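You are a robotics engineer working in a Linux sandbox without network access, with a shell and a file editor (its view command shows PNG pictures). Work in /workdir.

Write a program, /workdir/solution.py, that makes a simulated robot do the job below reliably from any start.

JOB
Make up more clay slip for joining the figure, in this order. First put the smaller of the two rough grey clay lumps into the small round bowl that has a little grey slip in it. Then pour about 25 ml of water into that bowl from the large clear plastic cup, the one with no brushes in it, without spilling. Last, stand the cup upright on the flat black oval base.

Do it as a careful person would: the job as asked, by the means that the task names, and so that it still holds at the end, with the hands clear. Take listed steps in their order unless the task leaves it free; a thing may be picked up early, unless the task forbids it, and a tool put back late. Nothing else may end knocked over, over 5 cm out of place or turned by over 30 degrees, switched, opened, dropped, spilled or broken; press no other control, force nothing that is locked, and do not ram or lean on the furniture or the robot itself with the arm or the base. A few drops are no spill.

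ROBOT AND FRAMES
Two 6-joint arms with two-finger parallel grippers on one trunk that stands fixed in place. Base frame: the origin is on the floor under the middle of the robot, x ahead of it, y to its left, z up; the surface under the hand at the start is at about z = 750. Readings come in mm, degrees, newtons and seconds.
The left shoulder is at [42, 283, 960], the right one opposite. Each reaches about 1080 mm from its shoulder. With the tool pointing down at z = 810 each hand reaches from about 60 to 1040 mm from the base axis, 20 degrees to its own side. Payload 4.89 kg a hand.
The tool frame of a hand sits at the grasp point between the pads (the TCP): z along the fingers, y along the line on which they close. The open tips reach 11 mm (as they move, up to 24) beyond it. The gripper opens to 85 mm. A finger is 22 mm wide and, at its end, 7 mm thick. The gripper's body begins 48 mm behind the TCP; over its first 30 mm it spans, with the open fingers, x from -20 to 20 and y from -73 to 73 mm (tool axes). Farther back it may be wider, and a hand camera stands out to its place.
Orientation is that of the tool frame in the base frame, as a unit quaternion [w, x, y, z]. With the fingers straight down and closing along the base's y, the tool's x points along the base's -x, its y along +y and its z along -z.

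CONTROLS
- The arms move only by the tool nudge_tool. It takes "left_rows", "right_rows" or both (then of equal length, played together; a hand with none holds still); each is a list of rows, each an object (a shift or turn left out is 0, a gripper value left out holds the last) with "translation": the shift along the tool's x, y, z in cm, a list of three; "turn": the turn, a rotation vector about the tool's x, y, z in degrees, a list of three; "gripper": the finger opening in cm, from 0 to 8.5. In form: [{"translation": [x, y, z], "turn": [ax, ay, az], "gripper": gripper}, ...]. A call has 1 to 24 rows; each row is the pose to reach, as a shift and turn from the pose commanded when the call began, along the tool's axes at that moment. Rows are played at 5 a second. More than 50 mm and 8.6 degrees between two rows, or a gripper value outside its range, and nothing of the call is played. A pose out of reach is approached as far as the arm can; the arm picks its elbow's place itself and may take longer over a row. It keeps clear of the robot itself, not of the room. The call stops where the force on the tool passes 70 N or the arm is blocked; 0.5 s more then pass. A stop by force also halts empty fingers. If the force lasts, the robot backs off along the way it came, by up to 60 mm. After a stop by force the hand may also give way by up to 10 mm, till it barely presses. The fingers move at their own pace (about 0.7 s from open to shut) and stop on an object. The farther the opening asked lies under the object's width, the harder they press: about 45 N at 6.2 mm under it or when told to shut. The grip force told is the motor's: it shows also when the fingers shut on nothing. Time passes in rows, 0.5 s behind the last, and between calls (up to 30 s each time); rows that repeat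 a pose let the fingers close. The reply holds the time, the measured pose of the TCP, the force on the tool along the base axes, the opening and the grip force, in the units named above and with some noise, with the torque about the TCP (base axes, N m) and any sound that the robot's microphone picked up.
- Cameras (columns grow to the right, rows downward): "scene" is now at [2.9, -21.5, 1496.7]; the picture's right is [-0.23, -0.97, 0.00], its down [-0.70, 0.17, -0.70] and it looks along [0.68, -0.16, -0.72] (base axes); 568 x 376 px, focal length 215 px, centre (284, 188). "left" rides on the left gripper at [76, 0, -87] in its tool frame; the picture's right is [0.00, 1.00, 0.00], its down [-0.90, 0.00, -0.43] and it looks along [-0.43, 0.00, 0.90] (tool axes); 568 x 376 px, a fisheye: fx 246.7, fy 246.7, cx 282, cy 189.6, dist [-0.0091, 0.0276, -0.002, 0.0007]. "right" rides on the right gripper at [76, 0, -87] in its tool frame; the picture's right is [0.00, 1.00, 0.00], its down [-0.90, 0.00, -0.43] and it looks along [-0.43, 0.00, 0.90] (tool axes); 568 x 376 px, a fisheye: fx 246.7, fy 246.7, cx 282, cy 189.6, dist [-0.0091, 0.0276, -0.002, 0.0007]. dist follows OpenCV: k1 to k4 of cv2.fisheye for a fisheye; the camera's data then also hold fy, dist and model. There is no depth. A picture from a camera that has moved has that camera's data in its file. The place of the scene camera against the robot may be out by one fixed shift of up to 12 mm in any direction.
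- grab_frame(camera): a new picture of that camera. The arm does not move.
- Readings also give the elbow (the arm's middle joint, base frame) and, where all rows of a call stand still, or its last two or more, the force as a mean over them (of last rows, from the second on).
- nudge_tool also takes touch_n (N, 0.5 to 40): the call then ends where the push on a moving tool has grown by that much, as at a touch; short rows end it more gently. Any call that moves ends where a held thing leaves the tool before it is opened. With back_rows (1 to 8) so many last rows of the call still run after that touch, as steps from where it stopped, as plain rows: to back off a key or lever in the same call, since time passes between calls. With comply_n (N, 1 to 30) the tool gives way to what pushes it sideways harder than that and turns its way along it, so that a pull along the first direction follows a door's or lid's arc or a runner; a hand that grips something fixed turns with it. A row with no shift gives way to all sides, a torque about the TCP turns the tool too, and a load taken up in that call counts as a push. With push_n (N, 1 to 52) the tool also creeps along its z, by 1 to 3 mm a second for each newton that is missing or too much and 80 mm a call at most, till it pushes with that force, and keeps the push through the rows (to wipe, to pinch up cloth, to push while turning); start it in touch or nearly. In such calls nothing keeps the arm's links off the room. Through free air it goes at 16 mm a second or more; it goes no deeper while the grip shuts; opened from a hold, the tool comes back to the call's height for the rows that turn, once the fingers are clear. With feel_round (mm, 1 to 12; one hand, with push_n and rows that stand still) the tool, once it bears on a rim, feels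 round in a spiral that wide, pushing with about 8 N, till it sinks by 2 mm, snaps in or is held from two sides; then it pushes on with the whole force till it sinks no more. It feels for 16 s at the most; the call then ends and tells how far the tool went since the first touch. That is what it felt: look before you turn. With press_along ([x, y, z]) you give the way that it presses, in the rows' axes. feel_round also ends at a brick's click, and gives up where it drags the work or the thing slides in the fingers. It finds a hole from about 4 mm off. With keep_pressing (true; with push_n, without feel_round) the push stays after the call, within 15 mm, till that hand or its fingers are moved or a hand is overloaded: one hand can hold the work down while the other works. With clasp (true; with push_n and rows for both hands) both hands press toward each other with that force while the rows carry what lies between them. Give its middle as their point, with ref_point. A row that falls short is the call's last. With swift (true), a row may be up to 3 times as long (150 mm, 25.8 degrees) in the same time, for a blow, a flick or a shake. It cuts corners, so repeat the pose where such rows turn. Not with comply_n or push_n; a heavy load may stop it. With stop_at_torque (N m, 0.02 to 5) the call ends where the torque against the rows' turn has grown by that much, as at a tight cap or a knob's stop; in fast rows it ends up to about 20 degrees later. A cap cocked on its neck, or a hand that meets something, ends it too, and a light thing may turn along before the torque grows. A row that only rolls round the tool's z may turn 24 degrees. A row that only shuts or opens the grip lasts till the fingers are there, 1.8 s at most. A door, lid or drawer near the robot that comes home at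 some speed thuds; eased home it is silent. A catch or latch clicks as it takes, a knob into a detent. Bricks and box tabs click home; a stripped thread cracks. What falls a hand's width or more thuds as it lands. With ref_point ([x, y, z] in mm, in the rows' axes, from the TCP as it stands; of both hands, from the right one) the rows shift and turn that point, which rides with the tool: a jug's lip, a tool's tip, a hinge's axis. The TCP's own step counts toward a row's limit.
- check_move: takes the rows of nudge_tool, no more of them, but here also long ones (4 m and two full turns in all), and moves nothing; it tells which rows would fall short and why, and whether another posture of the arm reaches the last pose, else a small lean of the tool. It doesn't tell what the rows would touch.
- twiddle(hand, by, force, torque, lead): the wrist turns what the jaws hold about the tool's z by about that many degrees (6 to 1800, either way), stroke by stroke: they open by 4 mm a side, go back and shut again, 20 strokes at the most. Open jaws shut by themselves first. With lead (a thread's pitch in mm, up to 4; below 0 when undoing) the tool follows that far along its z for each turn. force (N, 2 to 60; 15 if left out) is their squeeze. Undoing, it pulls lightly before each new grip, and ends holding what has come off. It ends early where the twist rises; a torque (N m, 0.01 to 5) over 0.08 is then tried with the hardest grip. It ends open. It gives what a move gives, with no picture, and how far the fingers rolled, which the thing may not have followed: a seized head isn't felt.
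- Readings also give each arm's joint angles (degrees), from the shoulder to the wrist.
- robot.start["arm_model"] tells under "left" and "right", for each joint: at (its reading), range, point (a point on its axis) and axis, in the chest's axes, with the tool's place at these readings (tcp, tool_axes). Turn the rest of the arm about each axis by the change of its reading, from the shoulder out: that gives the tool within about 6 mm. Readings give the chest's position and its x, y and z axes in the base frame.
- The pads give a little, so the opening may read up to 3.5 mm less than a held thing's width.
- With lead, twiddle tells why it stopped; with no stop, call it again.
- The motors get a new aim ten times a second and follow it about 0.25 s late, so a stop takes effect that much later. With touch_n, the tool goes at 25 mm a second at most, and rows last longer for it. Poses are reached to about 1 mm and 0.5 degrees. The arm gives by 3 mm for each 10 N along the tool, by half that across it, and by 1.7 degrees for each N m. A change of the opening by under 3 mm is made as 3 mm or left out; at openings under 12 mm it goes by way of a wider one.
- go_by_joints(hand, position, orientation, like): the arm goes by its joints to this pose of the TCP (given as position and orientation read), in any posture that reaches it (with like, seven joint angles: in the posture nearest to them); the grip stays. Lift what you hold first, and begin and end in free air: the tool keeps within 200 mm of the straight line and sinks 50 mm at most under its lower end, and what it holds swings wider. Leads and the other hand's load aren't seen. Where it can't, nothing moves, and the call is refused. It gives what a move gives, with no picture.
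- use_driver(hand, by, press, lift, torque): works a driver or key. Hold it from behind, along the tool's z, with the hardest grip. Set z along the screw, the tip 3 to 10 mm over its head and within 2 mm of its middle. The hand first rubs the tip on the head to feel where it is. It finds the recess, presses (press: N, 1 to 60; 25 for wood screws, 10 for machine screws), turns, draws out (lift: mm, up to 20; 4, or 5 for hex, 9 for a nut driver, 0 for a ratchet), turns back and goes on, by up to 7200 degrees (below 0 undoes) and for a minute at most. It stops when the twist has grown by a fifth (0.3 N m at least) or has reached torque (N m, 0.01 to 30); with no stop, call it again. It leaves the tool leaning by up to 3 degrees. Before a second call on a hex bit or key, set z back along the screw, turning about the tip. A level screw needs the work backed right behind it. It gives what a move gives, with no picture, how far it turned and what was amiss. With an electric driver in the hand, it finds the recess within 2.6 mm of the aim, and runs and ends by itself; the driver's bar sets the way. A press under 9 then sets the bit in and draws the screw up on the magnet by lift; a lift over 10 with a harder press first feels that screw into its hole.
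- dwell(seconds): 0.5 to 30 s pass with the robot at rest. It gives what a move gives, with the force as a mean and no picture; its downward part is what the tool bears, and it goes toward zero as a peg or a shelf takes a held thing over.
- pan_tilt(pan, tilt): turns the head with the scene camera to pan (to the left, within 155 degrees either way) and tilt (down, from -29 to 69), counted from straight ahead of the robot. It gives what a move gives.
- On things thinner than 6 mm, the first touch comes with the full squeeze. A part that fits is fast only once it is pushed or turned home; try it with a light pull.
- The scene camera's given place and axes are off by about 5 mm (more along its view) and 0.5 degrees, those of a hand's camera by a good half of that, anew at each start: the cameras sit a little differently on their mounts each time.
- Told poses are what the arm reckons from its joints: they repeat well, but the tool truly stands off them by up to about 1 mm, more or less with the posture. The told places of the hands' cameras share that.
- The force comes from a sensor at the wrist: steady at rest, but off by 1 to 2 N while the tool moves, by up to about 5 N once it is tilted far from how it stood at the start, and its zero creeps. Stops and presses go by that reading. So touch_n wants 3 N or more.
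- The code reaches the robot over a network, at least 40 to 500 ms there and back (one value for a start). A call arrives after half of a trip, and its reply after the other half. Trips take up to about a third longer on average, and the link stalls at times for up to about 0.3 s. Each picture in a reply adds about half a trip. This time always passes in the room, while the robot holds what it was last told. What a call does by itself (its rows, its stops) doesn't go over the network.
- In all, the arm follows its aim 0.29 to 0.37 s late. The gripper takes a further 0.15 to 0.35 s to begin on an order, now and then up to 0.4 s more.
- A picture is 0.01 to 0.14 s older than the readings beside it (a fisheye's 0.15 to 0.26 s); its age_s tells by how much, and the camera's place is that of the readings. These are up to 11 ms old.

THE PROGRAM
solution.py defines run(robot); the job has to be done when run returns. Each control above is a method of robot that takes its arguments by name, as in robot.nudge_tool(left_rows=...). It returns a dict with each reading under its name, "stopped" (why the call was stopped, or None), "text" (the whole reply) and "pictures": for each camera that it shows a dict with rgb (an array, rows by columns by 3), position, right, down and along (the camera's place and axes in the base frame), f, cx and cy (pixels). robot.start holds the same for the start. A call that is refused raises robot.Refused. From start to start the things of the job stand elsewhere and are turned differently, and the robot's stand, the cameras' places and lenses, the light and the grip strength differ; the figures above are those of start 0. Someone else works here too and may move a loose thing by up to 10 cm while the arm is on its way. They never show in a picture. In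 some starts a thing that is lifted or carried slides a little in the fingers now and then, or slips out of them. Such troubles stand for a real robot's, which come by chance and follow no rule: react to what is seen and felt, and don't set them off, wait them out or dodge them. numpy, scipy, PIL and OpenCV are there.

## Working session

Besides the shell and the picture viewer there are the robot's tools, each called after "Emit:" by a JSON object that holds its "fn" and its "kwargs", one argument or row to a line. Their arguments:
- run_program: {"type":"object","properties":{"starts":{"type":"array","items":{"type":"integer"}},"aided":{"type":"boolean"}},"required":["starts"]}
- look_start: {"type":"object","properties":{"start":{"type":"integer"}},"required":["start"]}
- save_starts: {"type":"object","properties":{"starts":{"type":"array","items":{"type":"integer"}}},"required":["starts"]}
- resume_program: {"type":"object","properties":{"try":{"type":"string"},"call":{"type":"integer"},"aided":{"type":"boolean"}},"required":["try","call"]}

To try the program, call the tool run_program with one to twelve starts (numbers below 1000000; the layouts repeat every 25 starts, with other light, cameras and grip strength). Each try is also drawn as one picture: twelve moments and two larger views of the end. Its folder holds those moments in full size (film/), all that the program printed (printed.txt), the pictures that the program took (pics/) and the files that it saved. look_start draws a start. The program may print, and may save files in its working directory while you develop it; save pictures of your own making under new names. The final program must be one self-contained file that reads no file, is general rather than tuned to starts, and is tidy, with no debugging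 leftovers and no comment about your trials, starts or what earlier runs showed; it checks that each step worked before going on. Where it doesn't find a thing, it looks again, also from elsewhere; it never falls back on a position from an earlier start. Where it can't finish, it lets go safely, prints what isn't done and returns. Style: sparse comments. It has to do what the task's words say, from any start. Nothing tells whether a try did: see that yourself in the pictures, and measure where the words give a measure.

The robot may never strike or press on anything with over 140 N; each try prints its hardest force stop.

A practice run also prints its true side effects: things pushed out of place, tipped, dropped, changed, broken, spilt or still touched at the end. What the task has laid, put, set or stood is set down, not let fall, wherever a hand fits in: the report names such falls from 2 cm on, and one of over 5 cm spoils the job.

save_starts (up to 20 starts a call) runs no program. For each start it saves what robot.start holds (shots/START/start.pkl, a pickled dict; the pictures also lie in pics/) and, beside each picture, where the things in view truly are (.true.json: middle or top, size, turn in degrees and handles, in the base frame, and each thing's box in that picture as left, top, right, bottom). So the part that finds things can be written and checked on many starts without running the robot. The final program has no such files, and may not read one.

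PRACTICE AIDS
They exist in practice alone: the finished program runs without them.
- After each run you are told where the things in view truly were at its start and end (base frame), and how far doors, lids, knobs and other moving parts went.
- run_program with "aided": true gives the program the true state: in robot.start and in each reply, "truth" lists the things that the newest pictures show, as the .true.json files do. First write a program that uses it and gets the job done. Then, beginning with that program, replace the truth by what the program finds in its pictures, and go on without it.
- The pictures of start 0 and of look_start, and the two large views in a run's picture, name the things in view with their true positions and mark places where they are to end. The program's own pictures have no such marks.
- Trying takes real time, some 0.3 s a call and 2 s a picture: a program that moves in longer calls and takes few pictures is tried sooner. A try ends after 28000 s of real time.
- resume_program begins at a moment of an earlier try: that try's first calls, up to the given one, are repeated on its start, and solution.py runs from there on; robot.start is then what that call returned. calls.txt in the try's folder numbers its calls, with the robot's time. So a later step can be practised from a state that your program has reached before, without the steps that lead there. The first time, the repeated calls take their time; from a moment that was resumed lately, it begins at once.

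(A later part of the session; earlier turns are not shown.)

```bash
cd /workdir && cat src/10_base.py src/20_room.py
```

```text
"""Make up clay slip: small lump into the bowl, 25 ml of water onto it, cup onto the oval base."""
import copy
import itertools
from collections import namedtuple

import cv2
import numpy as np
from scipy import ndimage
from scipy.optimize import least_squares
from scipy.spatial import cKDTree
from scipy.spatial.transform import Rotation

TABLE = 750.0
UP = np.array([0.0, 0.0, 1.0])
HANDS = ("left", "right")
CAMERA = np.array([76.0, 0.0, -87.0])
OPEN = 85.0


class Halt(Exception):
    """The job cannot go on."""


class Dropped(Halt):
    """The cup is no longer in the fingers."""


def norm(v):
    return np.linalg.norm(v, axis=-1)


def unit(v):
    return v / (norm(v)[..., None] + 1e-12)


def spin(rotvec):
    return Rotation.from_rotvec(rotvec, degrees=True).as_matrix()


def heading(azimuth):
    a = np.radians(azimuth)
    return np.stack([np.cos(a), np.sin(a), 0 * a], -1)


def bearing(v):
    return np.degrees(np.arctan2(v[1], v[0]))


def at_height(p, z):
    return np.array([p[0], p[1], z], float)


def circle(centre, radius, count):
    return centre + radius * heading(np.arange(count) * 360.0 / count)


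def pointing(azimuth, pitch):
    """Tool axes for fingers that dip by pitch, with the camera on top."""
    z = heading(azimuth) * np.cos(np.radians(pitch)) - UP * np.sin(np.radians(pitch))
    y = heading(azimuth - 90.0)
    return np.column_stack([np.cross(y, z), y, z])


def downward(azimuth):
    """Tool axes for fingers straight down, with the camera looking toward azimuth."""
    return pointing(azimuth + 180.0, 90.0)


def path_through(poses, step=25.0, turn=5.0):
    """Positions and axes along straight legs through the poses, the first one included."""
    P, R = [poses[0][0]], [poses[0][1]]
    for (p0, r0), (p1, r1) in zip(poses, poses[1:]):
        w = Rotation.from_matrix(r1 @ r0.T).as_rotvec(degrees=True)
        count = max(1, int(np.ceil(max(norm(p1 - p0) / step, norm(w) / turn))))
        share = np.arange(1, count + 1)[:, None] / count
        P.extend(p0 + share * (p1 - p0))
        R.extend(spin(share * w) @ r0)
    return np.array(P), np.array(R)


# ---------------------------------------------------------------- pictures

def sample(image, uv):
    uv = uv.astype(np.float32)
    flat = uv.reshape(-1, uv.shape[-2], 2)
    out = cv2.remap(image, flat[..., 0], flat[..., 1], cv2.INTER_LINEAR)
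    return out.reshape(uv.shape[:-1] + image.shape[2:])


def blur(image, sigma):
    return cv2.GaussianBlur(image, (0, 0), sigma)


class View:
    """A picture with its camera. mount is the camera's own correction, shared by its pictures."""

    def __init__(self, picture, mount, centres, radii):
        self.rgb = np.asarray(picture["rgb"]).astype(np.float32)
        self.told_place = np.array(picture["position"], float)
        self.told_axes = np.column_stack([picture[k] for k in ("right", "down", "along")])
        self.focal = np.array([picture["f"], picture.get("fy", picture["f"])], float)
        self.centre = np.array([picture["cx"], picture["cy"]], float)
        self.dist = picture["dist"] if picture.get("model") == "fisheye" else None
        self.mount = mount
        self.free = self.uncovered(centres, radii)

    def pose(self, mount=None):
        mount = self.mount if mount is None else mount
        return self.told_place + self.told_axes @ mount[:3], self.told_axes @ spin(mount[3:])

    @property
    def place(self):
        return self.pose()[0]

    @property
    def light(self):
        return np.log(self.rgb.mean(2) + 12)

    @property
    def blue(self):
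        log = np.log(self.rgb + 12)
        return (log[..., 1] + log[..., 2]) / 2 - log[..., 0]

    def bend(self, angle):
        return angle * np.polyval([*self.dist[::-1], 1.0], angle * angle)

    def project(self, points):
        place, axes = self.pose()
        d = (points - place) @ axes
        if self.dist is None:
            scale = 1 / np.maximum(d[..., 2], 1e-3)
        else:
            r = np.hypot(d[..., 0], d[..., 1]) + 1e-9
            scale = self.bend(np.arctan2(r, d[..., 2])) / r
        return np.clip(self.centre + self.focal * d[..., :2] * scale[..., None], -9999, 9999)

    def rays(self, uv):
        """Unit rays in the camera's own axes."""
        xy = (uv - self.centre) / self.focal
        r = norm(xy) + 1e-9
        grid = np.linspace(0, 1.7, 400)
        angle = np.arctan(r) if self.dist is None else np.interp(r, self.bend(grid), grid)
        return np.concatenate([xy * (np.sin(angle) / r)[..., None], np.cos(angle)[..., None]], -1)

    def uncovered(self, centres, radii):
        """1 where the picture shows neither the robot nor the lens's dark corners."""
        h, w = self.rgb.shape[:2]
        rays = self.rays(np.stack(np.meshgrid(np.arange(1.5, w, 4), np.arange(1.5, h, 4)), -1))
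        d = (centres - self.told_place) @ self.told_axes
        outside = norm(d) > radii + 8
        d, radii = d[outside], radii[outside]
        hidden = (rays @ d.T > np.sqrt(norm(d) ** 2 - radii ** 2)).any(-1)
        if self.dist is not None:
            hidden |= rays[..., 2] < np.cos(np.radians(62))
        return cv2.resize((~hidden).astype(np.float32), (w, h), interpolation=cv2.INTER_NEAREST)

    def unmasked(self):
        """The same picture, for what lies in front of the fingers."""
        view = copy.copy(self)
        view.free = self.uncovered(np.zeros((0, 3)), np.zeros(0))
        return view

    def lay(self, image, points):
        """The image's values at these points of the room, and whether they are in sight."""
        uv = self.project(points)
        return sample(image, uv), sample(self.free, uv) > 0.99


def level_grid(centre, z, half, cell):
    steps = np.arange(-half, half + cell / 2, cell)
    x, y = np.meshgrid(centre[0] + steps, centre[1] + steps)
    return np.stack([x, y, np.full_like(x, z)], -1)


# ---------------------------------------------------------------- the room, from stereo

def match_features(a, b):
    """Rays (in each camera's axes) of the features that two pictures share."""
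    for view in (a, b):
        if not hasattr(view, "features"):
            grey = view.rgb.mean(2).astype(np.uint8)
            spots, marks = cv2.SIFT_create(1800, contrastThreshold=0.015).detectAndCompute(
                grey, cv2.erode(view.free, np.ones((7, 7))).astype(np.uint8))
            view.features = view.rays(np.array([s.pt for s in spots]).reshape(-1, 2) - 0.25), marks
    if min(len(a.features[0]), len(b.features[0])) < 2:
        return a, b, np.zeros((0, 3)), np.zeros((0, 3))
    found = cv2.BFMatcher().knnMatch(a.features[1], b.features[1], k=2)
    index = np.array([(m.queryIdx, m.trainIdx) for m, n in found if m.distance < 0.78 * n.distance],
                     int).reshape(-1, 2)
    rays = a.features[0][index[:, 0]], b.features[0][index[:, 1]]
    keep = np.abs(ray_miss((a, b, *rays))) < 2.0
    return a, b, rays[0][keep], rays[1][keep]


def ray_miss(pair, mount=None):
    """Degrees by which matched rays miss one another."""
    (pa, ra), (pb, rb) = pair[0].pose(mount), pair[1].pose(mount)
    da, db, line = pair[2] @ ra.T, pair[3] @ rb.T, unit(pb - pa)
    na, nb = np.cross(line, da), np.cross(line, db)
    return np.degrees((na * db).sum(-1) / (np.hypot(norm(na), norm(nb)) + 1e-9))


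def meeting_points(pair, mount=None):
    (pa, ra), (pb, rb) = pair[0].pose(mount), pair[1].pose(mount)
    da, db = pair[2] @ ra.T, pair[3] @ rb.T
    n = np.cross(da, db)
    along = (np.cross(pb - pa, db) * n).sum(-1) / (norm(n) ** 2 + 1e-12)
    return pa + da * along[:, None], (norm(n) > 0.06) & (along > 120)


def triangulate(pair):
    points, good = meeting_points(pair)
    return points[good & (np.abs(ray_miss(pair)) < 0.4)]


def calibrate(mount, pairs):
    """Corrects a hand camera's mount so that the rays of its pictures meet, and on the table top."""
    pairs = [p for p in pairs if len(p[2]) >= 20]
    if len(pairs) < 3:
        return

    def misses(x, on_table):
        soft = [0.15 * np.arcsinh(ray_miss(p, x) / 0.15) for p in pairs]
        heights = [np.mean(meeting_points(p, x)[0][:, 2]) - TABLE for p in on_table]
        return np.concatenate([np.tanh(s / 0.2) * 8 / np.sqrt(len(s)) for s in soft]
                              + [np.arcsinh(heights), x[:3] / 2.5, x[3:] / 0.3])

    on_table = []
    for _ in range(2):
        mount[:] = least_squares(misses, mount, x_scale=[1, 1, 1, 0.1, 0.1, 0.1], max_nfev=25,
                                 args=(on_table,)).x
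        on_table = []
        for pair in pairs:
            z = meeting_points(pair)[0][:, 2]
            low = np.abs(z - TABLE) < 10
            if low.sum() >= 25:
                level = np.abs(z - np.median(z[low])) < 3
                on_table.append((*pair[:2], pair[2][level], pair[3][level]))


def find_walls(points):
    """Upright planes with nothing behind them, as (normal toward the robot, offset)."""
    points = points[np.unique(np.round(points / 30), axis=0, return_index=True)[1]]
    rest = points[(np.abs(points[:, 2] - TABLE) > 20) & (points[:, 2] > 150)]
    walls, rng = [], np.random.default_rng(0)
    while len(rest) >= 12 and len(walls) < 3:
        a, b = rest[rng.integers(len(rest), size=(2, 2500))]
        normals = unit(np.cross(a - b, UP))
        normals *= -np.sign((normals * a).sum(1))[:, None]
        offsets = (normals * a).sum(1)
        near = np.abs(rest @ normals.T - offsets) < 8
        votes = near.sum(0) - 2 * (points @ normals.T - offsets < -25).sum(0)
        votes[(near & (rest[:, 2:] > TABLE + 100)).sum(0) < 4] = 0
        votes[norm((a - b)[:, :2]) < 150] = 0
        if votes.max() < 9:
            break
        on = rest[near[:, votes.argmax()]]
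        middle = at_height(on.mean(0), 0)
        normal = np.append(np.linalg.svd(on[:, :2] - middle[:2], full_matrices=False)[2][1], 0)
        normal *= -np.sign(normal @ middle)
        walls.append((normal, normal @ middle))
        rest = rest[(rest - middle) @ normal > 45]
    return walls


def stereo_points(a, b):
    """Dense points above the table from two pictures that look down on it."""
    cell, half, shifts = 1.6, 480, 112
    pa, pb = a.place, b.place
    span = norm(pb - pa)
    ex = (pb - pa) / span
    ez = unit(ex * ex[2] - UP)
    depth = (pa[2] - TABLE + 25) / -ez[2]
    u, v = np.meshgrid(np.arange(-half - shifts * cell, half, cell) + span / 2,
                       np.arange(-half, half, cell))
    plane = pa + depth * ez + u[..., None] * ex + v[..., None] * np.cross(ez, ex)
    images, seen = [], []
    for view in (a, b):
        light = view.light
        detail = light - blur(light, 5)
        detail /= np.sqrt(blur(detail * detail, 5)) + 0.025
        image, free = view.lay(np.clip(128 + 45 * detail, 0, 255).astype(np.uint8), plane)
        images.append(image)
        seen.append(ndimage.binary_erosion(free, iterations=3))
    matcher = cv2.StereoSGBM_create(0, shifts, 5, P1=300, P2=2400, disp12MaxDiff=1, preFilterCap=63,
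                                    uniquenessRatio=12, speckleWindowSize=50, speckleRange=1,
                                    mode=cv2.STEREO_SGBM_MODE_HH)
    shift = matcher.compute(*images) / 16.0
    rows, columns = np.nonzero((shift > 1) & seen[0])
    shift = shift[rows, columns]
    both = seen[1][rows, np.maximum(columns - shift.astype(int), 0)]
    return (pa + (plane[rows, columns] - pa) * (span / (span + shift * cell))[:, None])[both]


def clouds_from(views):
    return [stereo_points(a, b) for a, b in itertools.combinations(views, 2)
            if a.mount is b.mount and 85 < norm(a.place - b.place) < 200]


class Room:
    """What stands on the table, as a map of heights, and the walls."""
    CELL = 5.0

    def __init__(self):
        self.walls = []
        self.heights = None

    def add(self, centre, clouds):
        """Takes in what at least three of these clouds agree on."""
        shape = (300, 300, 52)
        if self.heights is None:
            self.corner, self.heights = at_height(centre - 750, TABLE), np.full(shape[:2], TABLE)
        votes = np.zeros(shape, np.uint8)
        for cloud in clouds:
            index = np.round((cloud - self.corner) / self.CELL).astype(int)
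            index = index[((index >= 0) & (index < shape)).all(1)]
            filled = np.zeros(shape, np.uint8)
            filled[tuple(index.T)] = 1
            votes += ndimage.maximum_filter(filled, (1, 1, 3))
        solid = votes >= 3
        labels, _ = ndimage.label(solid, np.ones((3, 3, 3)))
        solid &= (np.bincount(labels.ravel()) >= 14)[labels]
        top = (solid * np.arange(shape[2])).max(2)
        self.heights, self.field = np.maximum(self.heights, TABLE + self.CELL * (top - 1)), None

    def ground(self, points):
        index = np.moveaxis((points - self.corner)[..., :2] / self.CELL, -1, 0)
        return ndimage.map_coordinates(ndimage.maximum_filter(self.heights, 3), index, order=0, cval=TABLE)

    def mark(self, centre, radius, z):
        """Sets a round patch of the map to this height."""
        cells = np.indices(self.heights.shape).transpose(1, 2, 0) * self.CELL + self.corner[:2]
        self.heights[norm(cells - centre[:2]) < radius] = z
        self.field = None

    def clearance(self, points):
        gap = points[..., 2] - TABLE
        for normal, offset in self.walls:
            gap = np.minimum(gap, points @ normal - offset - 12)
        if self.heights is not None:
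            if self.field is None:
                empty = self.heights[..., None] < TABLE + self.CELL * np.arange(60) - 1
                self.field = ndimage.distance_transform_edt(empty, self.CELL).astype(np.float32)
            index = np.moveaxis((points - self.corner) / self.CELL, -1, 0)
            gap = np.minimum(gap, ndimage.map_coordinates(self.field, index, order=1, cval=999.0))
        return gap
```

```bash
cd /workdir && cat src/30_arm.py
```

```text
# ---------------------------------------------------------------- the arms

def tip_reach(width):
    return np.interp(width, [0, 20, 40, 55, 70, 85], [24.5, 24.1, 22.4, 19.7, 16.4, 11.0])


def hand_balls(width):
    """Balls (x, y, z, radius) that cover the hand, in the tool's axes."""
    tip, half = tip_reach(width), width / 2
    finger = [(6, half + 3, tip - 6, 7), (-6, half + 3, tip - 6, 7), (0, half + 5, tip - 20, 13),
              (0, half + 11, tip - 38, 17), (0, 23 + 0.8 * half, tip - 56, 22),
              (0, 27 + 0.6 * half, -68, 24), (0, 16, -74, 29), (-43, 8, -88, 13), (-42, 7, -106, 13)]
    body = [(0, 0, -105, 40), (0, 0, -135, 41), (82, 0, -100, 24), (54, 0, -114, 15)]
    return np.array(finger + [(x, -y, z, r) for x, y, z, r in finger] + body, float)


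class Arm:
    """Kinematics of one arm. The left one is worked out as the mirror image of the right."""
    UPPER, FORE, SIDE, WRIST, TOOL = 425.0, 392.0, 134.0, 100.0, 242.0

    def __init__(self, model, hand, chest):
        self.mirror = np.array([1.0, 1.0 if hand == "right" else -1.0, 1.0])
        self.base = np.array(model["point"][0]) + chest
        self.low, self.high = np.array(model["range"])[[0, 1, 3, 4, 5, 6]].T

    def solve(self, P, R, flipped):
        """Joint angles for these poses; a flipped wrist rides above a level hand."""
        w = (P - self.base - self.TOOL * R[..., 2]) * self.mirror
        q1 = np.arctan2(w[:, 1], w[:, 0]) - np.arcsin(np.minimum(self.SIDE / norm(w[:, :2]), 1))
        c, s = np.cos(q1), np.sin(q1)
        (wu, _, wz), (zu, zv, zz), (xu, xv, xz) = (
            (c * v[:, 0] + s * v[:, 1], c * v[:, 1] - s * v[:, 0], v[:, 2])
            for v in (w, R[..., 2] * self.mirror, R[..., 0] * self.mirror))
        sign = -1.0 if flipped else 1.0
        q5 = sign * np.arccos(np.clip(zv, -1, 1))
        a = np.arctan2(-sign * zu, -sign * zz)
        u, z = wu - self.WRIST * np.cos(a), wz + self.WRIST * np.sin(a)
        bend = (u * u + z * z - self.UPPER ** 2 - self.FORE ** 2) / (2 * self.UPPER * self.FORE)
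        q3 = np.arccos(np.clip(bend, -1, 1))
        q2 = np.arctan2(u, z) - np.arctan2(self.FORE * np.sin(q3), self.UPPER + self.FORE * np.cos(q3))
        q4 = (q2 + q3 - a + 1.33) % (2 * np.pi) - 1.33
        q6 = np.arctan2(np.sin(q5) * xv + np.cos(q5) * (np.sin(a) * xu + np.cos(a) * xz),
                        np.sin(a) * xz - np.cos(a) * xu)
        return np.degrees(np.stack([q1, q2, q3, q4, q5, q6], -1))

    def slack(self, Q):
        """Degrees left to the nearest joint limit or singular posture."""
        limits = np.minimum(Q - self.low, self.high - Q).min(-1)
        return np.min([limits - 4, Q[:, 2] - 16, 72 - np.abs(np.abs(Q[:, 4]) - 90)], 0)

    def balls(self, Q, tool):
        """Centres (pose, ball, 3) and radii of balls that cover the arm and the tool's balls."""
        q1, q2, q3, q4, q5, q6 = np.radians(Q).T[..., None]
        out, side = heading(Q[:, 0]), heading(Q[:, 0] + 90)
        a = q2 + q3 - q4
        elbow = self.UPPER * (np.sin(q2) * out + np.cos(q2) * UP)
        wrist = elbow + self.FORE * (np.sin(q2 + q3) * out + np.cos(q2 + q3) * UP)
        e, g = np.cos(a) * out - np.sin(a) * UP, np.sin(a) * out + np.cos(a) * UP
        z = np.cos(q5) * side - np.sin(q5) * g
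        x = np.sin(q6) * (np.sin(q5) * side + np.cos(q5) * g) - np.cos(q6) * e
        knee = wrist + self.SIDE * side
        hub = knee + self.WRIST * e
        links = [(0 * out - 130 * UP, 0 * out, 66, 3), (70 * side, 145 * side, 66, 2),
                 (138 * side, elbow + 138 * side, 58, 8), (elbow + 160 * side, elbow + 15 * side, 63, 4),
                 (elbow + 7 * side, wrist + 7 * side, 46, 9), (wrist - 14 * side, knee, 44, 5),
                 (knee - 16 * e, hub, 43, 4), (hub - 16 * z, hub + 80 * z, 43, 4)]
        centres = np.stack([p + t * (q - p) for p, q, _, n in links for t in np.linspace(0, 1, n)], 1)
        radii = np.array([r for _, _, r, n in links for _ in range(n)], float)
        x, z = x * self.mirror, z * self.mirror
        axes = np.stack([x, np.cross(z, x), z], 1)
        held = (hub * self.mirror + self.TOOL * z)[:, None] + tool[:, :3] @ axes
        return (np.concatenate([centres * self.mirror, held], 1) + self.base,
                np.concatenate([radii, tool[:, 3]]))

    def own_gap(self, centres, radii):
        """Clearance of the wrist and hand from the arm's own links and from the trunk."""
        def gap(a, b):
            d = norm(centres[:, a, None] - centres[:, None, b]) - radii[a, None] - radii[None, b]
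            return d.min((1, 2))

        outer = centres[:, 26:] - at_height([15, 0], self.base[2] - 190)
        deck = norm(np.maximum(np.abs(outer) - [145, 560, 27], 0))
        mast = norm(outer[..., :2] + [115, 0]) - 30
        return np.min([gap(slice(0, 13), slice(29, None)), gap(slice(17, 28), slice(39, None)),
                       (np.minimum(deck, mast) - radii[26:]).min(1)], 0)


class Rig:
    """Moves the arms clear of the room and of each other, and takes pictures."""

    def __init__(self, robot):
        self.robot, self.state, self.room = robot, robot.start, Room()
        chest = np.array(self.state["chest position"])
        self.arms = {h: Arm(robot.start["arm_model"][h], h, chest) for h in HANDS}
        self.mounts = {camera: np.zeros(6) for camera in HANDS + ("scene",)}
        self.load = {h: np.zeros((0, 4)) for h in HANDS}

    def pose(self, hand):
        w, x, y, z = self.state[hand + "_orientation"]
        return np.array(self.state[hand + "_position"]), Rotation.from_quat([x, y, z, w]).as_matrix()

    def joints(self, hand):
        return np.array(self.state[hand + "_joint angles"])[[0, 1, 3, 4, 5, 6]]

    def flipped(self, hand):
        return self.joints(hand)[4] < 0

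    def width(self, hand):
        return self.state[hand + "_gripper_width"]

    def squeeze(self, hand):
        return self.state[hand + "_grasp_force"]

    def tool(self, hand):
        return np.vstack([hand_balls(self.width(hand)), self.load[hand]])

    def body(self, hand):
        centres, radii = self.arms[hand].balls(self.joints(hand)[None], self.tool(hand))
        return centres[0], radii

    def view(self, camera, picture):
        (left, left_radii), (right, right_radii) = self.body("left"), self.body("right")
        return View(picture, self.mounts[camera], np.vstack([left, right]), np.append(left_radii, right_radii))

    def look(self, camera):
        return self.view(camera, self.robot.grab_frame(camera=camera)["pictures"][camera])

    def gaps(self, hand, Q, tool=None):
        """The least clearance (mm) at each of these postures."""
        arm = self.arms[hand]
        centres, radii = arm.balls(Q, self.tool(hand) if tool is None else tool)
        room = (self.room.clearance(centres[:, 7:]) - radii[7:]).min(1)
        return np.minimum(room, arm.own_gap(centres, radii))

    def margins(self, hand, P, R, flipped, tool=None):
        """The clearance along a path; below zero also where the arm cannot follow it."""
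        Q = self.arms[hand].solve(P, R, flipped)
        slack = self.arms[hand].slack(Q)
        slack[1:][np.abs(np.diff(Q, axis=0)).max(1) > 90] = -99
        return np.minimum(self.gaps(hand, Q, tool), np.where(slack < 0, slack - 50, 15 + 2 * slack))

    def distance(self, hand, Q, others):
        """The least gap between this arm, in any of these postures, and other balls."""
        centres, radii = self.arms[hand].balls(Q, self.tool(hand))
        tree = cKDTree(np.reshape(others[0], (-1, 3)))
        far, index = tree.query(centres, k=6)
        return (far - others[1][index % len(others[1])] - radii[:, None]).min()

    def play(self, hand, P, R, width=None, settle=1, **options):
        """Plays these poses as rows. Returns why the arm stopped early, or None."""
        poses = list(zip(P, R)) + [(P[-1], R[-1])] * settle
        for first in range(0, len(poses), 24):
            p0, r0 = self.pose(hand)
            rows = [{"translation": ((p - p0) @ r0 / 10).tolist(),
                     "turn": Rotation.from_matrix(r0.T @ r).as_rotvec(degrees=True).tolist()}
                    for p, r in poses[first:first + 24]]
            if width is not None:
                rows[0]["gripper"] = float(width) / 10
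            self.state = self.robot.nudge_tool(**{hand + "_rows": rows}, **options)
            if self.state["stopped"]:
                return self.state["stopped"]
            (p, r), (p0, r0) = poses[first + len(rows) - 1], self.pose(hand)
            if norm(p - p0) > 8 or Rotation.from_matrix(r0.T @ r).magnitude() > np.radians(3):
                print("SHORT", hand, p - p0, self.state["text"][-400:])  # dbg
                return "it fell short"
        return None

    def move(self, hand, P, R, **options):
        self.make_way(hand, self.arms[hand].solve(np.array(P), np.array(R), self.flipped(hand)))
        return self.play(hand, P, R, **options)

    def slide(self, hand, p, r=None, step=12.0, turn=3.0, **options):
        """A short straight move that has been checked beforehand."""
        now = self.pose(hand)
        P, R = path_through([now, (p, now[1] if r is None else r)], step, turn)
        return self.move(hand, P[1:], R[1:], **options)

    def grip(self, hand, width):
        p, r = self.pose(hand)
        if self.play(hand, [p], [r], width, settle=4):
            self.wait(1.0)

    def holding(self, hand):
        for _ in range(2):
            if self.squeeze(hand) < 0.8:
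                self.wait(0.7)
        return self.squeeze(hand) >= 0.8

    def wait(self, seconds):
        self.state = self.robot.dwell(seconds=seconds)

    def route(self, hand, p, r):
        """Poses that lead to (p, r) in the present wrist posture, or None."""
        p0, r0 = self.pose(hand)
        base, flipped = self.arms[hand].base, self.flipped(hand)
        half_turn = spin(Rotation.from_matrix(r @ r0.T).as_rotvec(degrees=True) / 2) @ r0
        middle = (p0 + p) / 2
        outward = unit(at_height(middle - base, 0))
        routes = [[]]
        for z in (0, TABLE + 170, TABLE + 230, TABLE + 330):
            z = max(z, p0[2], p[2])
            up, over = (at_height(p0, z), r0), (at_height(p, z), r)
            routes.append([up, over])
            routes += [[up, (at_height(middle + outward * shift, z), turned), over]
                       for turned in (half_turn, spin(UP * 180) @ half_turn) for shift in (0, -120, 120)]
        best, most = None, 0
        for via in routes:
            poses = [(p0, r0)] + via + [(p, r)]
            P, R = path_through(poses, 15)
            margins = self.margins(hand, P, R, flipped)
            # Close quarters are accepted only near the two ends.
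            need = np.min([np.full(len(P), 25.0), margins[0] - 3 + 0.15 * norm(P - p0),
                           margins[-1] - 3 + 0.15 * norm(P - p)], 0)
            if margins[-1] > -3 and (margins >= need).all():
                return poses
            if margins[1:].min() > most:
                best, most = poses, margins[1:].min()
        return best

    def make_way(self, hand, Q):
        """Draws the other arm back if it is near where this one is going."""
        other = HANDS[1 - HANDS.index(hand)]
        arm, flipped = self.arms[other], self.flipped(other)
        swept, here = self.arms[hand].balls(Q, self.tool(hand)), self.body(hand)
        now = self.distance(other, self.joints(other)[None], swept)
        if now > 45:
            return
        spots = []
        for angle, reach, z in itertools.product((20, 0, -20, -40, -60), (300, 420), (340, 480)):
            direction = heading(angle) * arm.mirror
            p = at_height(arm.base + reach * direction, TABLE + z)
            r = pointing(bearing(direction), 30) if flipped else downward(bearing(direction))
            if self.margins(other, p[None], r[None], flipped)[0] > 25:
                gap = self.distance(other, arm.solve(p[None], r[None], flipped), swept)
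                spots.append((min(gap, 260) - 0.01 * z + 0.1 * angle, p, r))
        least = min(15, self.distance(other, self.joints(other)[None], here) - 2)
        for gap, p, r in sorted(spots, key=lambda spot: -spot[0]):
            poses = self.route(other, p, r) if gap > now + 5 else None
            if poses is not None:
                P, R = path_through(poses, 35, 7)
                if self.distance(other, arm.solve(P, R, flipped), here) > least:
                    self.play(other, P[1:], R[1:])
                    break
        if self.distance(other, self.joints(other)[None], swept) < 12:
            raise Halt("the arms are in each other's way")

    def turn_wrist(self, hand, p, r, flipped):
        """Changes the wrist's posture by joints, high above (p, r)."""
        arm = self.arms[hand]
        here, axes = self.pose(hand)
        if here[2] < TABLE + 270:
            self.travel(hand, at_height(here, TABLE + 290), axes)
        for back, z in itertools.product((0, 0.2, 0.4), (290, 370)):
            goal = at_height(p + back * (arm.base - p), max(p[2], TABLE + z))
            q = arm.solve(goal[None], r[None], flipped)
            Q = np.linspace(self.joints(hand), q[0], 30)
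            if arm.slack(q)[0] > 0 and self.gaps(hand, Q).min() > 20:
                self.make_way(hand, Q)
                try:
                    self.state = self.robot.go_by_joints(
                        hand=hand, position=goal.tolist(), like=np.insert(q[0], 2, 0).tolist(),
                        orientation=np.roll(Rotation.from_matrix(r).as_quat(), 1).tolist())
                except self.robot.Refused:
                    continue
                if self.flipped(hand) == flipped and not self.state["stopped"]:
                    return
        raise Halt(f"the {hand} wrist could not be turned over")

    def travel(self, hand, p, r, flipped=None, step=35.0, turn=7.0):
        if flipped is not None and flipped != self.flipped(hand):
            self.turn_wrist(hand, p, r, flipped)
        for _ in range(3):
            poses = self.route(hand, p, r)
            if poses is None:
                raise Halt(f"no clear way for the {hand} arm")
            P, R = path_through(poses, step, turn)
            stopped = self.move(hand, P[1:], R[1:])
            if not stopped or len(self.load[hand]) and not self.holding(hand):
                return
        raise Halt(f"the {hand} arm did not get through: {stopped}")
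```

```bash
cd /workdir && cat src/40_find.py src/45_cup.py
```

```text
# ---------------------------------------------------------------- finding things

PLATE_RADIUS, PLATE_TOP = 139.0, TABLE + 54
BOWL_RING, BOWL_TOP, BOWL_FLOOR = 41.3, TABLE + 40, TABLE + 4
BASE_RADIUS, BASE_TOP = 49.0, TABLE + 9
CUP_RING, CUP_HEIGHT = 45.6, 108.0

Lump = namedtuple("Lump", "area middle top narrow")


def disc(radius, size):
    return (norm(np.indices((2 * size + 1,) * 2).transpose(1, 2, 0) - size) <= radius).astype(np.float32)


def find_turntable(views):
    """The middle of the big white plate on dark ground, or None."""
    cell = 8.0
    grid = level_grid([250, 0], PLATE_TOP, 1300, cell)
    inside = disc((PLATE_RADIUS - 14) / cell, 23)
    around = disc((PLATE_RADIUS + 42) / cell, 23) - disc((PLATE_RADIUS + 14) / cell, 23)
    total, weight = 0, 0
    for view in views:
        least = view.rgb.min(2)
        white = np.clip((least / np.percentile(least[view.free > 0], 98) - 0.45) / 0.3, 0, 1)
        white, seen = view.lay(white.astype(np.float32), grid)
        seen = (seen & (norm(grid - view.place) < 1500)).astype(np.float32)
        shares = [cv2.filter2D(seen, -1, k / k.sum()) for k in (inside, around)]
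        means = [cv2.filter2D(white * seen, -1, k / k.sum()) / (share + 1e-3)
                 for k, share in zip((inside, around), shares)]
        trust = np.clip(np.minimum(*shares) - 0.4, 0, 1)
        total, weight = total + trust * (means[0] - means[1]), weight + trust
    score = total / (weight + 0.1)
    best = np.unravel_index(score.argmax(), score.shape)
    return grid[best] if score[best] > 0.5 else None


def top_view(clouds, grid, cell):
    """For each cloud, the height of its highest point in each cell of the grid, or 0."""
    layers = np.zeros((len(clouds),) + grid.shape[:2])
    for layer, cloud in zip(layers, clouds):
        index = np.round((cloud - grid[0, 0])[:, :2] / cell).astype(int)
        inside = ((index >= 0) & (index < len(grid))).all(1)
        np.maximum.at(layer, (index[inside, 1], index[inside, 0]), cloud[inside, 2])
    return layers


def find_lumps(clouds, near, half, ground):
    """Knobs that rise from ground(points), largest first."""
    cell = 2.5
    grid = level_grid(near, 0, half, cell)
    layers = top_view(clouds, grid, cell)
    heights = np.ma.median(np.ma.masked_equal(layers, 0), 0).filled(0) * ((layers > 0).sum(0) >= 2)
    raised = ndimage.binary_closing(heights > ground(grid) + 14, iterations=2)
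    labels, count = ndimage.label(ndimage.binary_opening(ndimage.binary_fill_holes(raised), disc(4, 4)))
    lumps = []
    for i in range(1, count + 1):
        points = grid[labels == i]
        narrow = np.linalg.eigh(np.cov(points[:, :2].T))[1][:, 0]
        lumps.append(Lump(len(points) * cell ** 2, points.mean(0), np.percentile(heights[labels == i], 90),
                          bearing(narrow)))
    return sorted(lumps, key=lambda lump: -lump.area)


def find_bare_wood(views, clouds, near):
    """Spots with nothing but the brown table top round them."""
    cell = 6.0
    grid = level_grid(near, TABLE, 540, cell)
    level = sum(top_view([cloud[np.abs(cloud[:, 2] - TABLE) < 3]], grid, cell)[0] > 0 for cloud in clouds)
    white = [np.median(v.blue[v.light > np.percentile(v.light[v.free > 0], 92)]) for v in views]
    tones, seen = zip(*[v.lay(v.blue - w, grid) for v, w in zip(views, white)])
    brown = np.ma.median(np.ma.array(tones, mask=~np.array(seen)), 0).filled(0) < -0.12
    patch = disc(55 / cell, 10)
    share = cv2.filter2D((brown & (level >= 1)).astype(np.float32), -1, patch / patch.sum())
    return grid[::5, ::5][share[::5, ::5] > 0.9]


def ridges(image, sigma, faint):
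    """Bright lines as complex numbers: strength from 0 to 1, and twice the angle of their normal."""
    image = blur(image, sigma)
    xx, yy, xy = (cv2.Sobel(image, -1, *order) * sigma ** 2 / 4 for order in ((2, 0), (0, 2), (1, 1)))
    skew = (yy - xx) / 2 - 1j * xy
    strength = np.maximum(np.abs(skew) - (xx + yy) / 2, 0) * (xx + yy < 0)
    return skew / (np.abs(skew) + 1e-9) * strength / (strength + faint)


def ring_spots(views, near, half, z, radius, shade, cell=2.0):
    """Likely middles of a bright level ring, best first."""
    grid = level_grid(near, z, half + radius, cell)
    size = int(radius / cell) + 4
    dy, dx = np.indices((2 * size + 1,) * 2) - size
    ring = np.exp(-0.5 * ((np.hypot(dx, dy) - radius / cell) / 0.8) ** 2)
    ring /= ring.sum()
    turn = 2 * np.arctan2(dy, dx)
    total, weight = 0, 0
    for view in views:
        image, seen = view.lay(shade(view), grid)
        lines = ridges(image, 1.1, 0.02) * seen
        score = (cv2.filter2D(lines.real.astype(np.float32), -1, ring * np.cos(turn))
                 + cv2.filter2D(lines.imag.astype(np.float32), -1, ring * np.sin(turn)))
        share = cv2.filter2D(seen.astype(np.float32), -1, ring)
        trust = (share > 0.45) * np.clip(2 - norm(grid - view.place) / (190 * cell), 0, 1)
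        total, weight = total + trust * score, weight + trust * share
    score = total / (weight + 0.4)
    peaks = (score == ndimage.maximum_filter(score, 11)) & (score > 0.1)
    return grid[peaks][np.argsort(-score[peaks])[:8]]


def line_response(view, image, points, reach, width):
    """How much like a bright line the image is, along the normals of closed curves."""
    uv = view.project(points)
    tangent = unit(np.roll(uv, -1, -2) - np.roll(uv, 1, -2))
    normal = tangent[..., ::-1] * [1, -1]
    offsets = np.arange(-reach - 4, reach + 4.25, 0.5)
    spots = uv[..., None, :] + offsets[:, None] * normal[..., None, :]
    seen = sample(view.free, spots) > 0.99
    profile = ndimage.gaussian_filter1d(sample(image, spots), 0.6, -2, mode="wrap")
    strength = np.maximum(-(2.2 * width) ** 2 * ndimage.gaussian_filter1d(profile, 2.2 * width, order=2), 0)
    response = strength / (strength + 0.02) * ndimage.minimum_filter1d(seen, 7)
    return uv, normal, response.reshape(-1, len(offsets)), seen[..., len(offsets) // 2].ravel()


def fit_lines(views, shade, curves, x, spread, width=1.0):
    """Fits the parameters x of curves(x) to bright lines. Returns them and the share of line found."""
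    x, rng = np.array(x, float), np.random.default_rng(0)
    for scale in (1.0, 0.25):
        steps, slopes, responses, seen = np.diag(spread) * scale, [], [], []
        for view in views:
            uv, normal, response, visible = line_response(view, shade(view), curves(x), int(30 * width), width)
            slopes.append(np.stack([((view.project(curves(x + 0.1 * d)) - uv) * normal).sum(-1).ravel() * 20
                                    for d in steps], 1))
            responses.append(response)
            seen.append(visible)
        slopes, responses, seen = np.vstack(slopes), np.vstack(responses), np.concatenate(seen)
        rows, middle = np.arange(len(slopes)), responses.shape[1] // 2
        contrast = responses - ndimage.gaussian_filter1d(responses, 8 * width)
        mean, cover = np.zeros(len(x)), np.eye(len(x))
        for soft in np.geomspace(3.5 * scale * width, 0.5, 9):
            tries = rng.multivariate_normal(mean, cover, 90 * len(x))
            at = np.clip(middle + tries @ slopes.T, 0, 2 * middle - 1)
            table, low = ndimage.gaussian_filter1d(contrast, soft), at.astype(int)
            score = (table[rows, low] * (low + 1 - at) + table[rows, low + 1] * (at - low)).sum(1)
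            best = tries[np.argsort(0.3 * (tries ** 2).sum(1) - score)[:7 * len(x)]]
            mean, cover = best[:3].mean(0), 1.3 * np.atleast_2d(np.cov(best.T)) + 0.05 * cover
        x = x + mean @ steps
    at = np.clip(np.round(middle + slopes @ mean), 0, 2 * middle).astype(int)
    return x, (contrast[rows, at] > 0.15).sum() / max(seen.sum(), 0.4 * len(seen))


def nearest_views(views, points, count=4):
    showing = [v for v in views if v.lay(v.free, points)[1].mean() > 0.45]
    return sorted(showing, key=lambda v: norm(v.place - points.mean(0)))[:count]


def find_ring(views, near, half, z, radius, shade):
    """The middle of the level ring of this size and height that shows best, or None."""
    best, most = None, 0.7
    for spot in ring_spots(views, near, half, z, radius, shade):
        close = nearest_views(views, circle(spot, radius, 24))
        if close:
            x, share = fit_lines(close, shade, lambda x: circle(x[:3], x[3], 72), [*spot, radius],
                                 [3, 3, 4 if len(close) > 1 else 0.1, 2])
            share -= 0.08 * max(abs(x[3] - radius) - 1, 0) + 0.03 * max(abs(x[2] - z) - 3, 0)
            if share > most:
                best, most = x[:3], share
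    return best


def find_bowl(views, near, half):
    return find_ring(views, near, half, BOWL_TOP, BOWL_RING, lambda v: 0.5 * v.light + v.blue)


def find_cup(views, near, half):
    return find_ring(views, near, half, TABLE + 3 + CUP_HEIGHT, CUP_RING, lambda v: v.light)


def find_base(views, near, half, least=0.7):
    """The middle of the dark oval, or None."""
    def tone(view):
        return view.blue - 0.5 * view.light

    def edges(view):
        image = blur(tone(view), 0.8)
        return 0.2 * np.hypot(cv2.Sobel(image, -1, 1, 0), cv2.Sobel(image, -1, 0, 1))

    def oval(x, scale=1.0):
        ring = circle(0, scale, 72)
        stretch = np.array([[x[2], x[3], 0], [x[3], -x[2], 0], [0, 0, 0]])
        return at_height(x, BASE_TOP - 3) + ring * BASE_RADIUS + ring @ stretch

    best, most = None, least
    for spot in ring_spots(views, near, half, BASE_TOP - 3, BASE_RADIUS, edges, 4.0):
        close = nearest_views(views, circle(spot, BASE_RADIUS, 24), 3)
        if close:
            x, share = fit_lines(close, edges, oval, [*spot[:2], 0, 0], [3, 3, 3, 3])
            step = np.hstack([v.lay(tone(v), oval(x, 0.88))[0] - v.lay(tone(v), oval(x, 1.15))[0] for v in close])
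            share -= 2 * max(0.2 - np.median(step), 0) + 0.05 * abs(norm(x[2:]) - 4)
            if share > most:
                best, most = at_height(x, BASE_TOP), share
    return best


def shift_since(views, view, point, radius):
    """How far the patch round this point has shifted since the earlier views, or None if it is gone."""
    cell, reach = 1.5, 10
    grid = level_grid(point, point[2], radius + reach * cell, cell)
    inner = (slice(reach, -reach),) * 2
    earlier = nearest_views(views, circle(point, radius, 12), 8)
    if not earlier:
        return None
    old = max(earlier, key=lambda v: unit(v.place - point) @ unit(view.place - point))
    before, now = (blur(v.lay(v.light, grid)[0], 1.2) for v in (old, view))
    match = cv2.matchTemplate(now, before[inner], cv2.TM_CCOEFF_NORMED)
    row, column = np.unravel_index(match.argmax(), match.shape)
    print("match", match.max(), column - reach, row - reach)  # dbg
    return np.array([column - reach, row - reach, 0]) * cell if match.max() > 0.6 else None


def roughness(view, point, radius):
    grid = level_grid(point, point[2], radius, 1.0)
    image = view.lay(view.light, grid)[0]
    return (blur(image, 1) - blur(image, 4))[norm(grid - point) < radius].std()


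# ---------------------------------------------------------------- the cup and its water

def cup_radius(h):
    return 30.0 + 0.137 * h


def cavity_radius(h):
    return cup_radius(h) - 1.8


def cavity():
    """Points (mm, from the middle of the foot) that fill the cup, and the millilitres of each."""
    h, share, angle = np.meshgrid(np.linspace(3.6, CUP_HEIGHT - 0.6, 80), np.sqrt(np.arange(0.5, 24) / 24),
                                  np.arange(48) * 7.5, indexing="ij")
    angle = angle + 2.9 * np.arange(24)[:, None]
    points = heading(angle) * (share * cavity_radius(h))[..., None] + UP * h[..., None]
    volumes = np.pi * cavity_radius(h) ** 2 * (h[1, 0, 0] - h[0, 0, 0]) / 24 / 48 / 1000
    return points.reshape(-1, 3), volumes.ravel()


CAVITY, CELL_VOLUMES = cavity()


def volume_below(up, level):
    """Millilitres under a surface, given its normal in the cup's axes and its height over the foot."""
    return CELL_VOLUMES @ np.clip((level - CAVITY @ up) / 1.3 + 0.5, 0, 1)


def capacity(tilt):
    a = np.radians(tilt)
    return volume_below(np.array([-np.sin(a), 0, np.cos(a)]),
                        CUP_HEIGHT * np.cos(a) - cavity_radius(CUP_HEIGHT) * np.sin(a))


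def tilt_holding(volume):
    tilts = np.arange(96, 10, -1.0)
    return np.interp(volume, [capacity(t) for t in tilts], tilts)


def cup_balls():
    wall = [(*p, 7) for h in (6, 38, 72, 104) for p in circle(UP * h, cup_radius(h) - 5.5, 10)]
    return np.array(wall + [(0, 0, 33, 33), (0, 0, 70, 38)])


CUP_RINGS = np.array([circle(UP * CUP_HEIGHT, CUP_RING, 120), circle(UP * 86.8, 41.9, 120)])


def fit_cup(view, foot, axes, spread, rings=CUP_RINGS, standing=False):
    """The cup's pose from its two rings in a close picture, and the share of them found."""
    pivot = foot + 75 * axes[:, 2]

    def pose(x):
        turned = spin(axes @ [x[3], x[4], 0]) @ axes
        return pivot + x[:3] - 75 * turned[:, 2], turned

    def curves(x):
        foot, axes = pose(x)
        return foot + rings * [1 + x[5] / 45, 1 - x[5] / 45, 1] @ axes.T

    spreads = [spread, spread, 0.3, 0.05, 0.05, 0.05] if standing else [spread] * 5 + [0.4]
    x, share = fit_lines([view], lambda v: v.light, curves, np.zeros(6), spreads,
                         np.clip(220 / norm(view.place - pivot), 1, 2))
    return *pose(x), share


def rings_as_seen(view, foot, axes):
    """Where the rings appear to lie, in the axes of a cup whose pose is known."""
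    seeming = fit_cup(view, *fit_cup(view, foot, axes, 1.5)[:2], 1.0)
    if seeming[2] < 0.75 or norm(seeming[0] - foot) > 7:
        return CUP_RINGS
    return (seeming[0] + CUP_RINGS @ seeming[1].T - foot) @ axes


def hold_change(a, b):
    """How far the foot or the mouth lies apart in these two poses of the cup."""
    return max(norm(a[0] - b[0] + h * (a[1] - b[1])[:, 2]) for h in (0, CUP_HEIGHT))


def water_line(foot, axes, levels):
    """For each level over the foot, the points where the water meets the wall."""
    up, ring = axes[2], circle(0, 1.0, 120)
    slope = cavity_radius(1) - cavity_radius(0)
    h = (levels[:, None] - cavity_radius(0) * ring @ up) / (up[2] + slope * ring @ up)
    return foot + (ring * cavity_radius(h)[..., None] + UP * h[..., None]) @ axes.T, h


def read_water(view, foot, axes):
    """Millilitres in the cup by the water's bluish edge, seen through the mouth, and how clear it is."""
    levels = np.arange(-25, 95, 0.2)
    points, h = water_line(foot, axes, levels)
    eye, local = (view.place - foot) @ axes, (points - foot) @ axes
    mouth = local + (eye - local) * ((CUP_HEIGHT - h) / (eye[2] - h))[..., None]
    seen = (norm(mouth[..., :2]) < CUP_RING - 2.5) & (h > 3) & (h < CUP_HEIGHT - 6)
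    uv = view.project(points)
    normal = unit(np.roll(uv, -1, 1) - np.roll(uv, 1, 1))[..., ::-1] * [1, -1]
    image = blur(view.blue, 0.8)
    line = sample(image, uv) - np.maximum(sample(image, uv + 3 * normal), sample(image, uv - 3 * normal))
    score = (np.tanh(line / 0.03).clip(-0.2) * seen).sum(1) / (seen.sum(1) + 12)
    best = ndimage.gaussian_filter1d(score, 1.5).argmax()
    return volume_below(axes[2], levels[best]), score[best]
```

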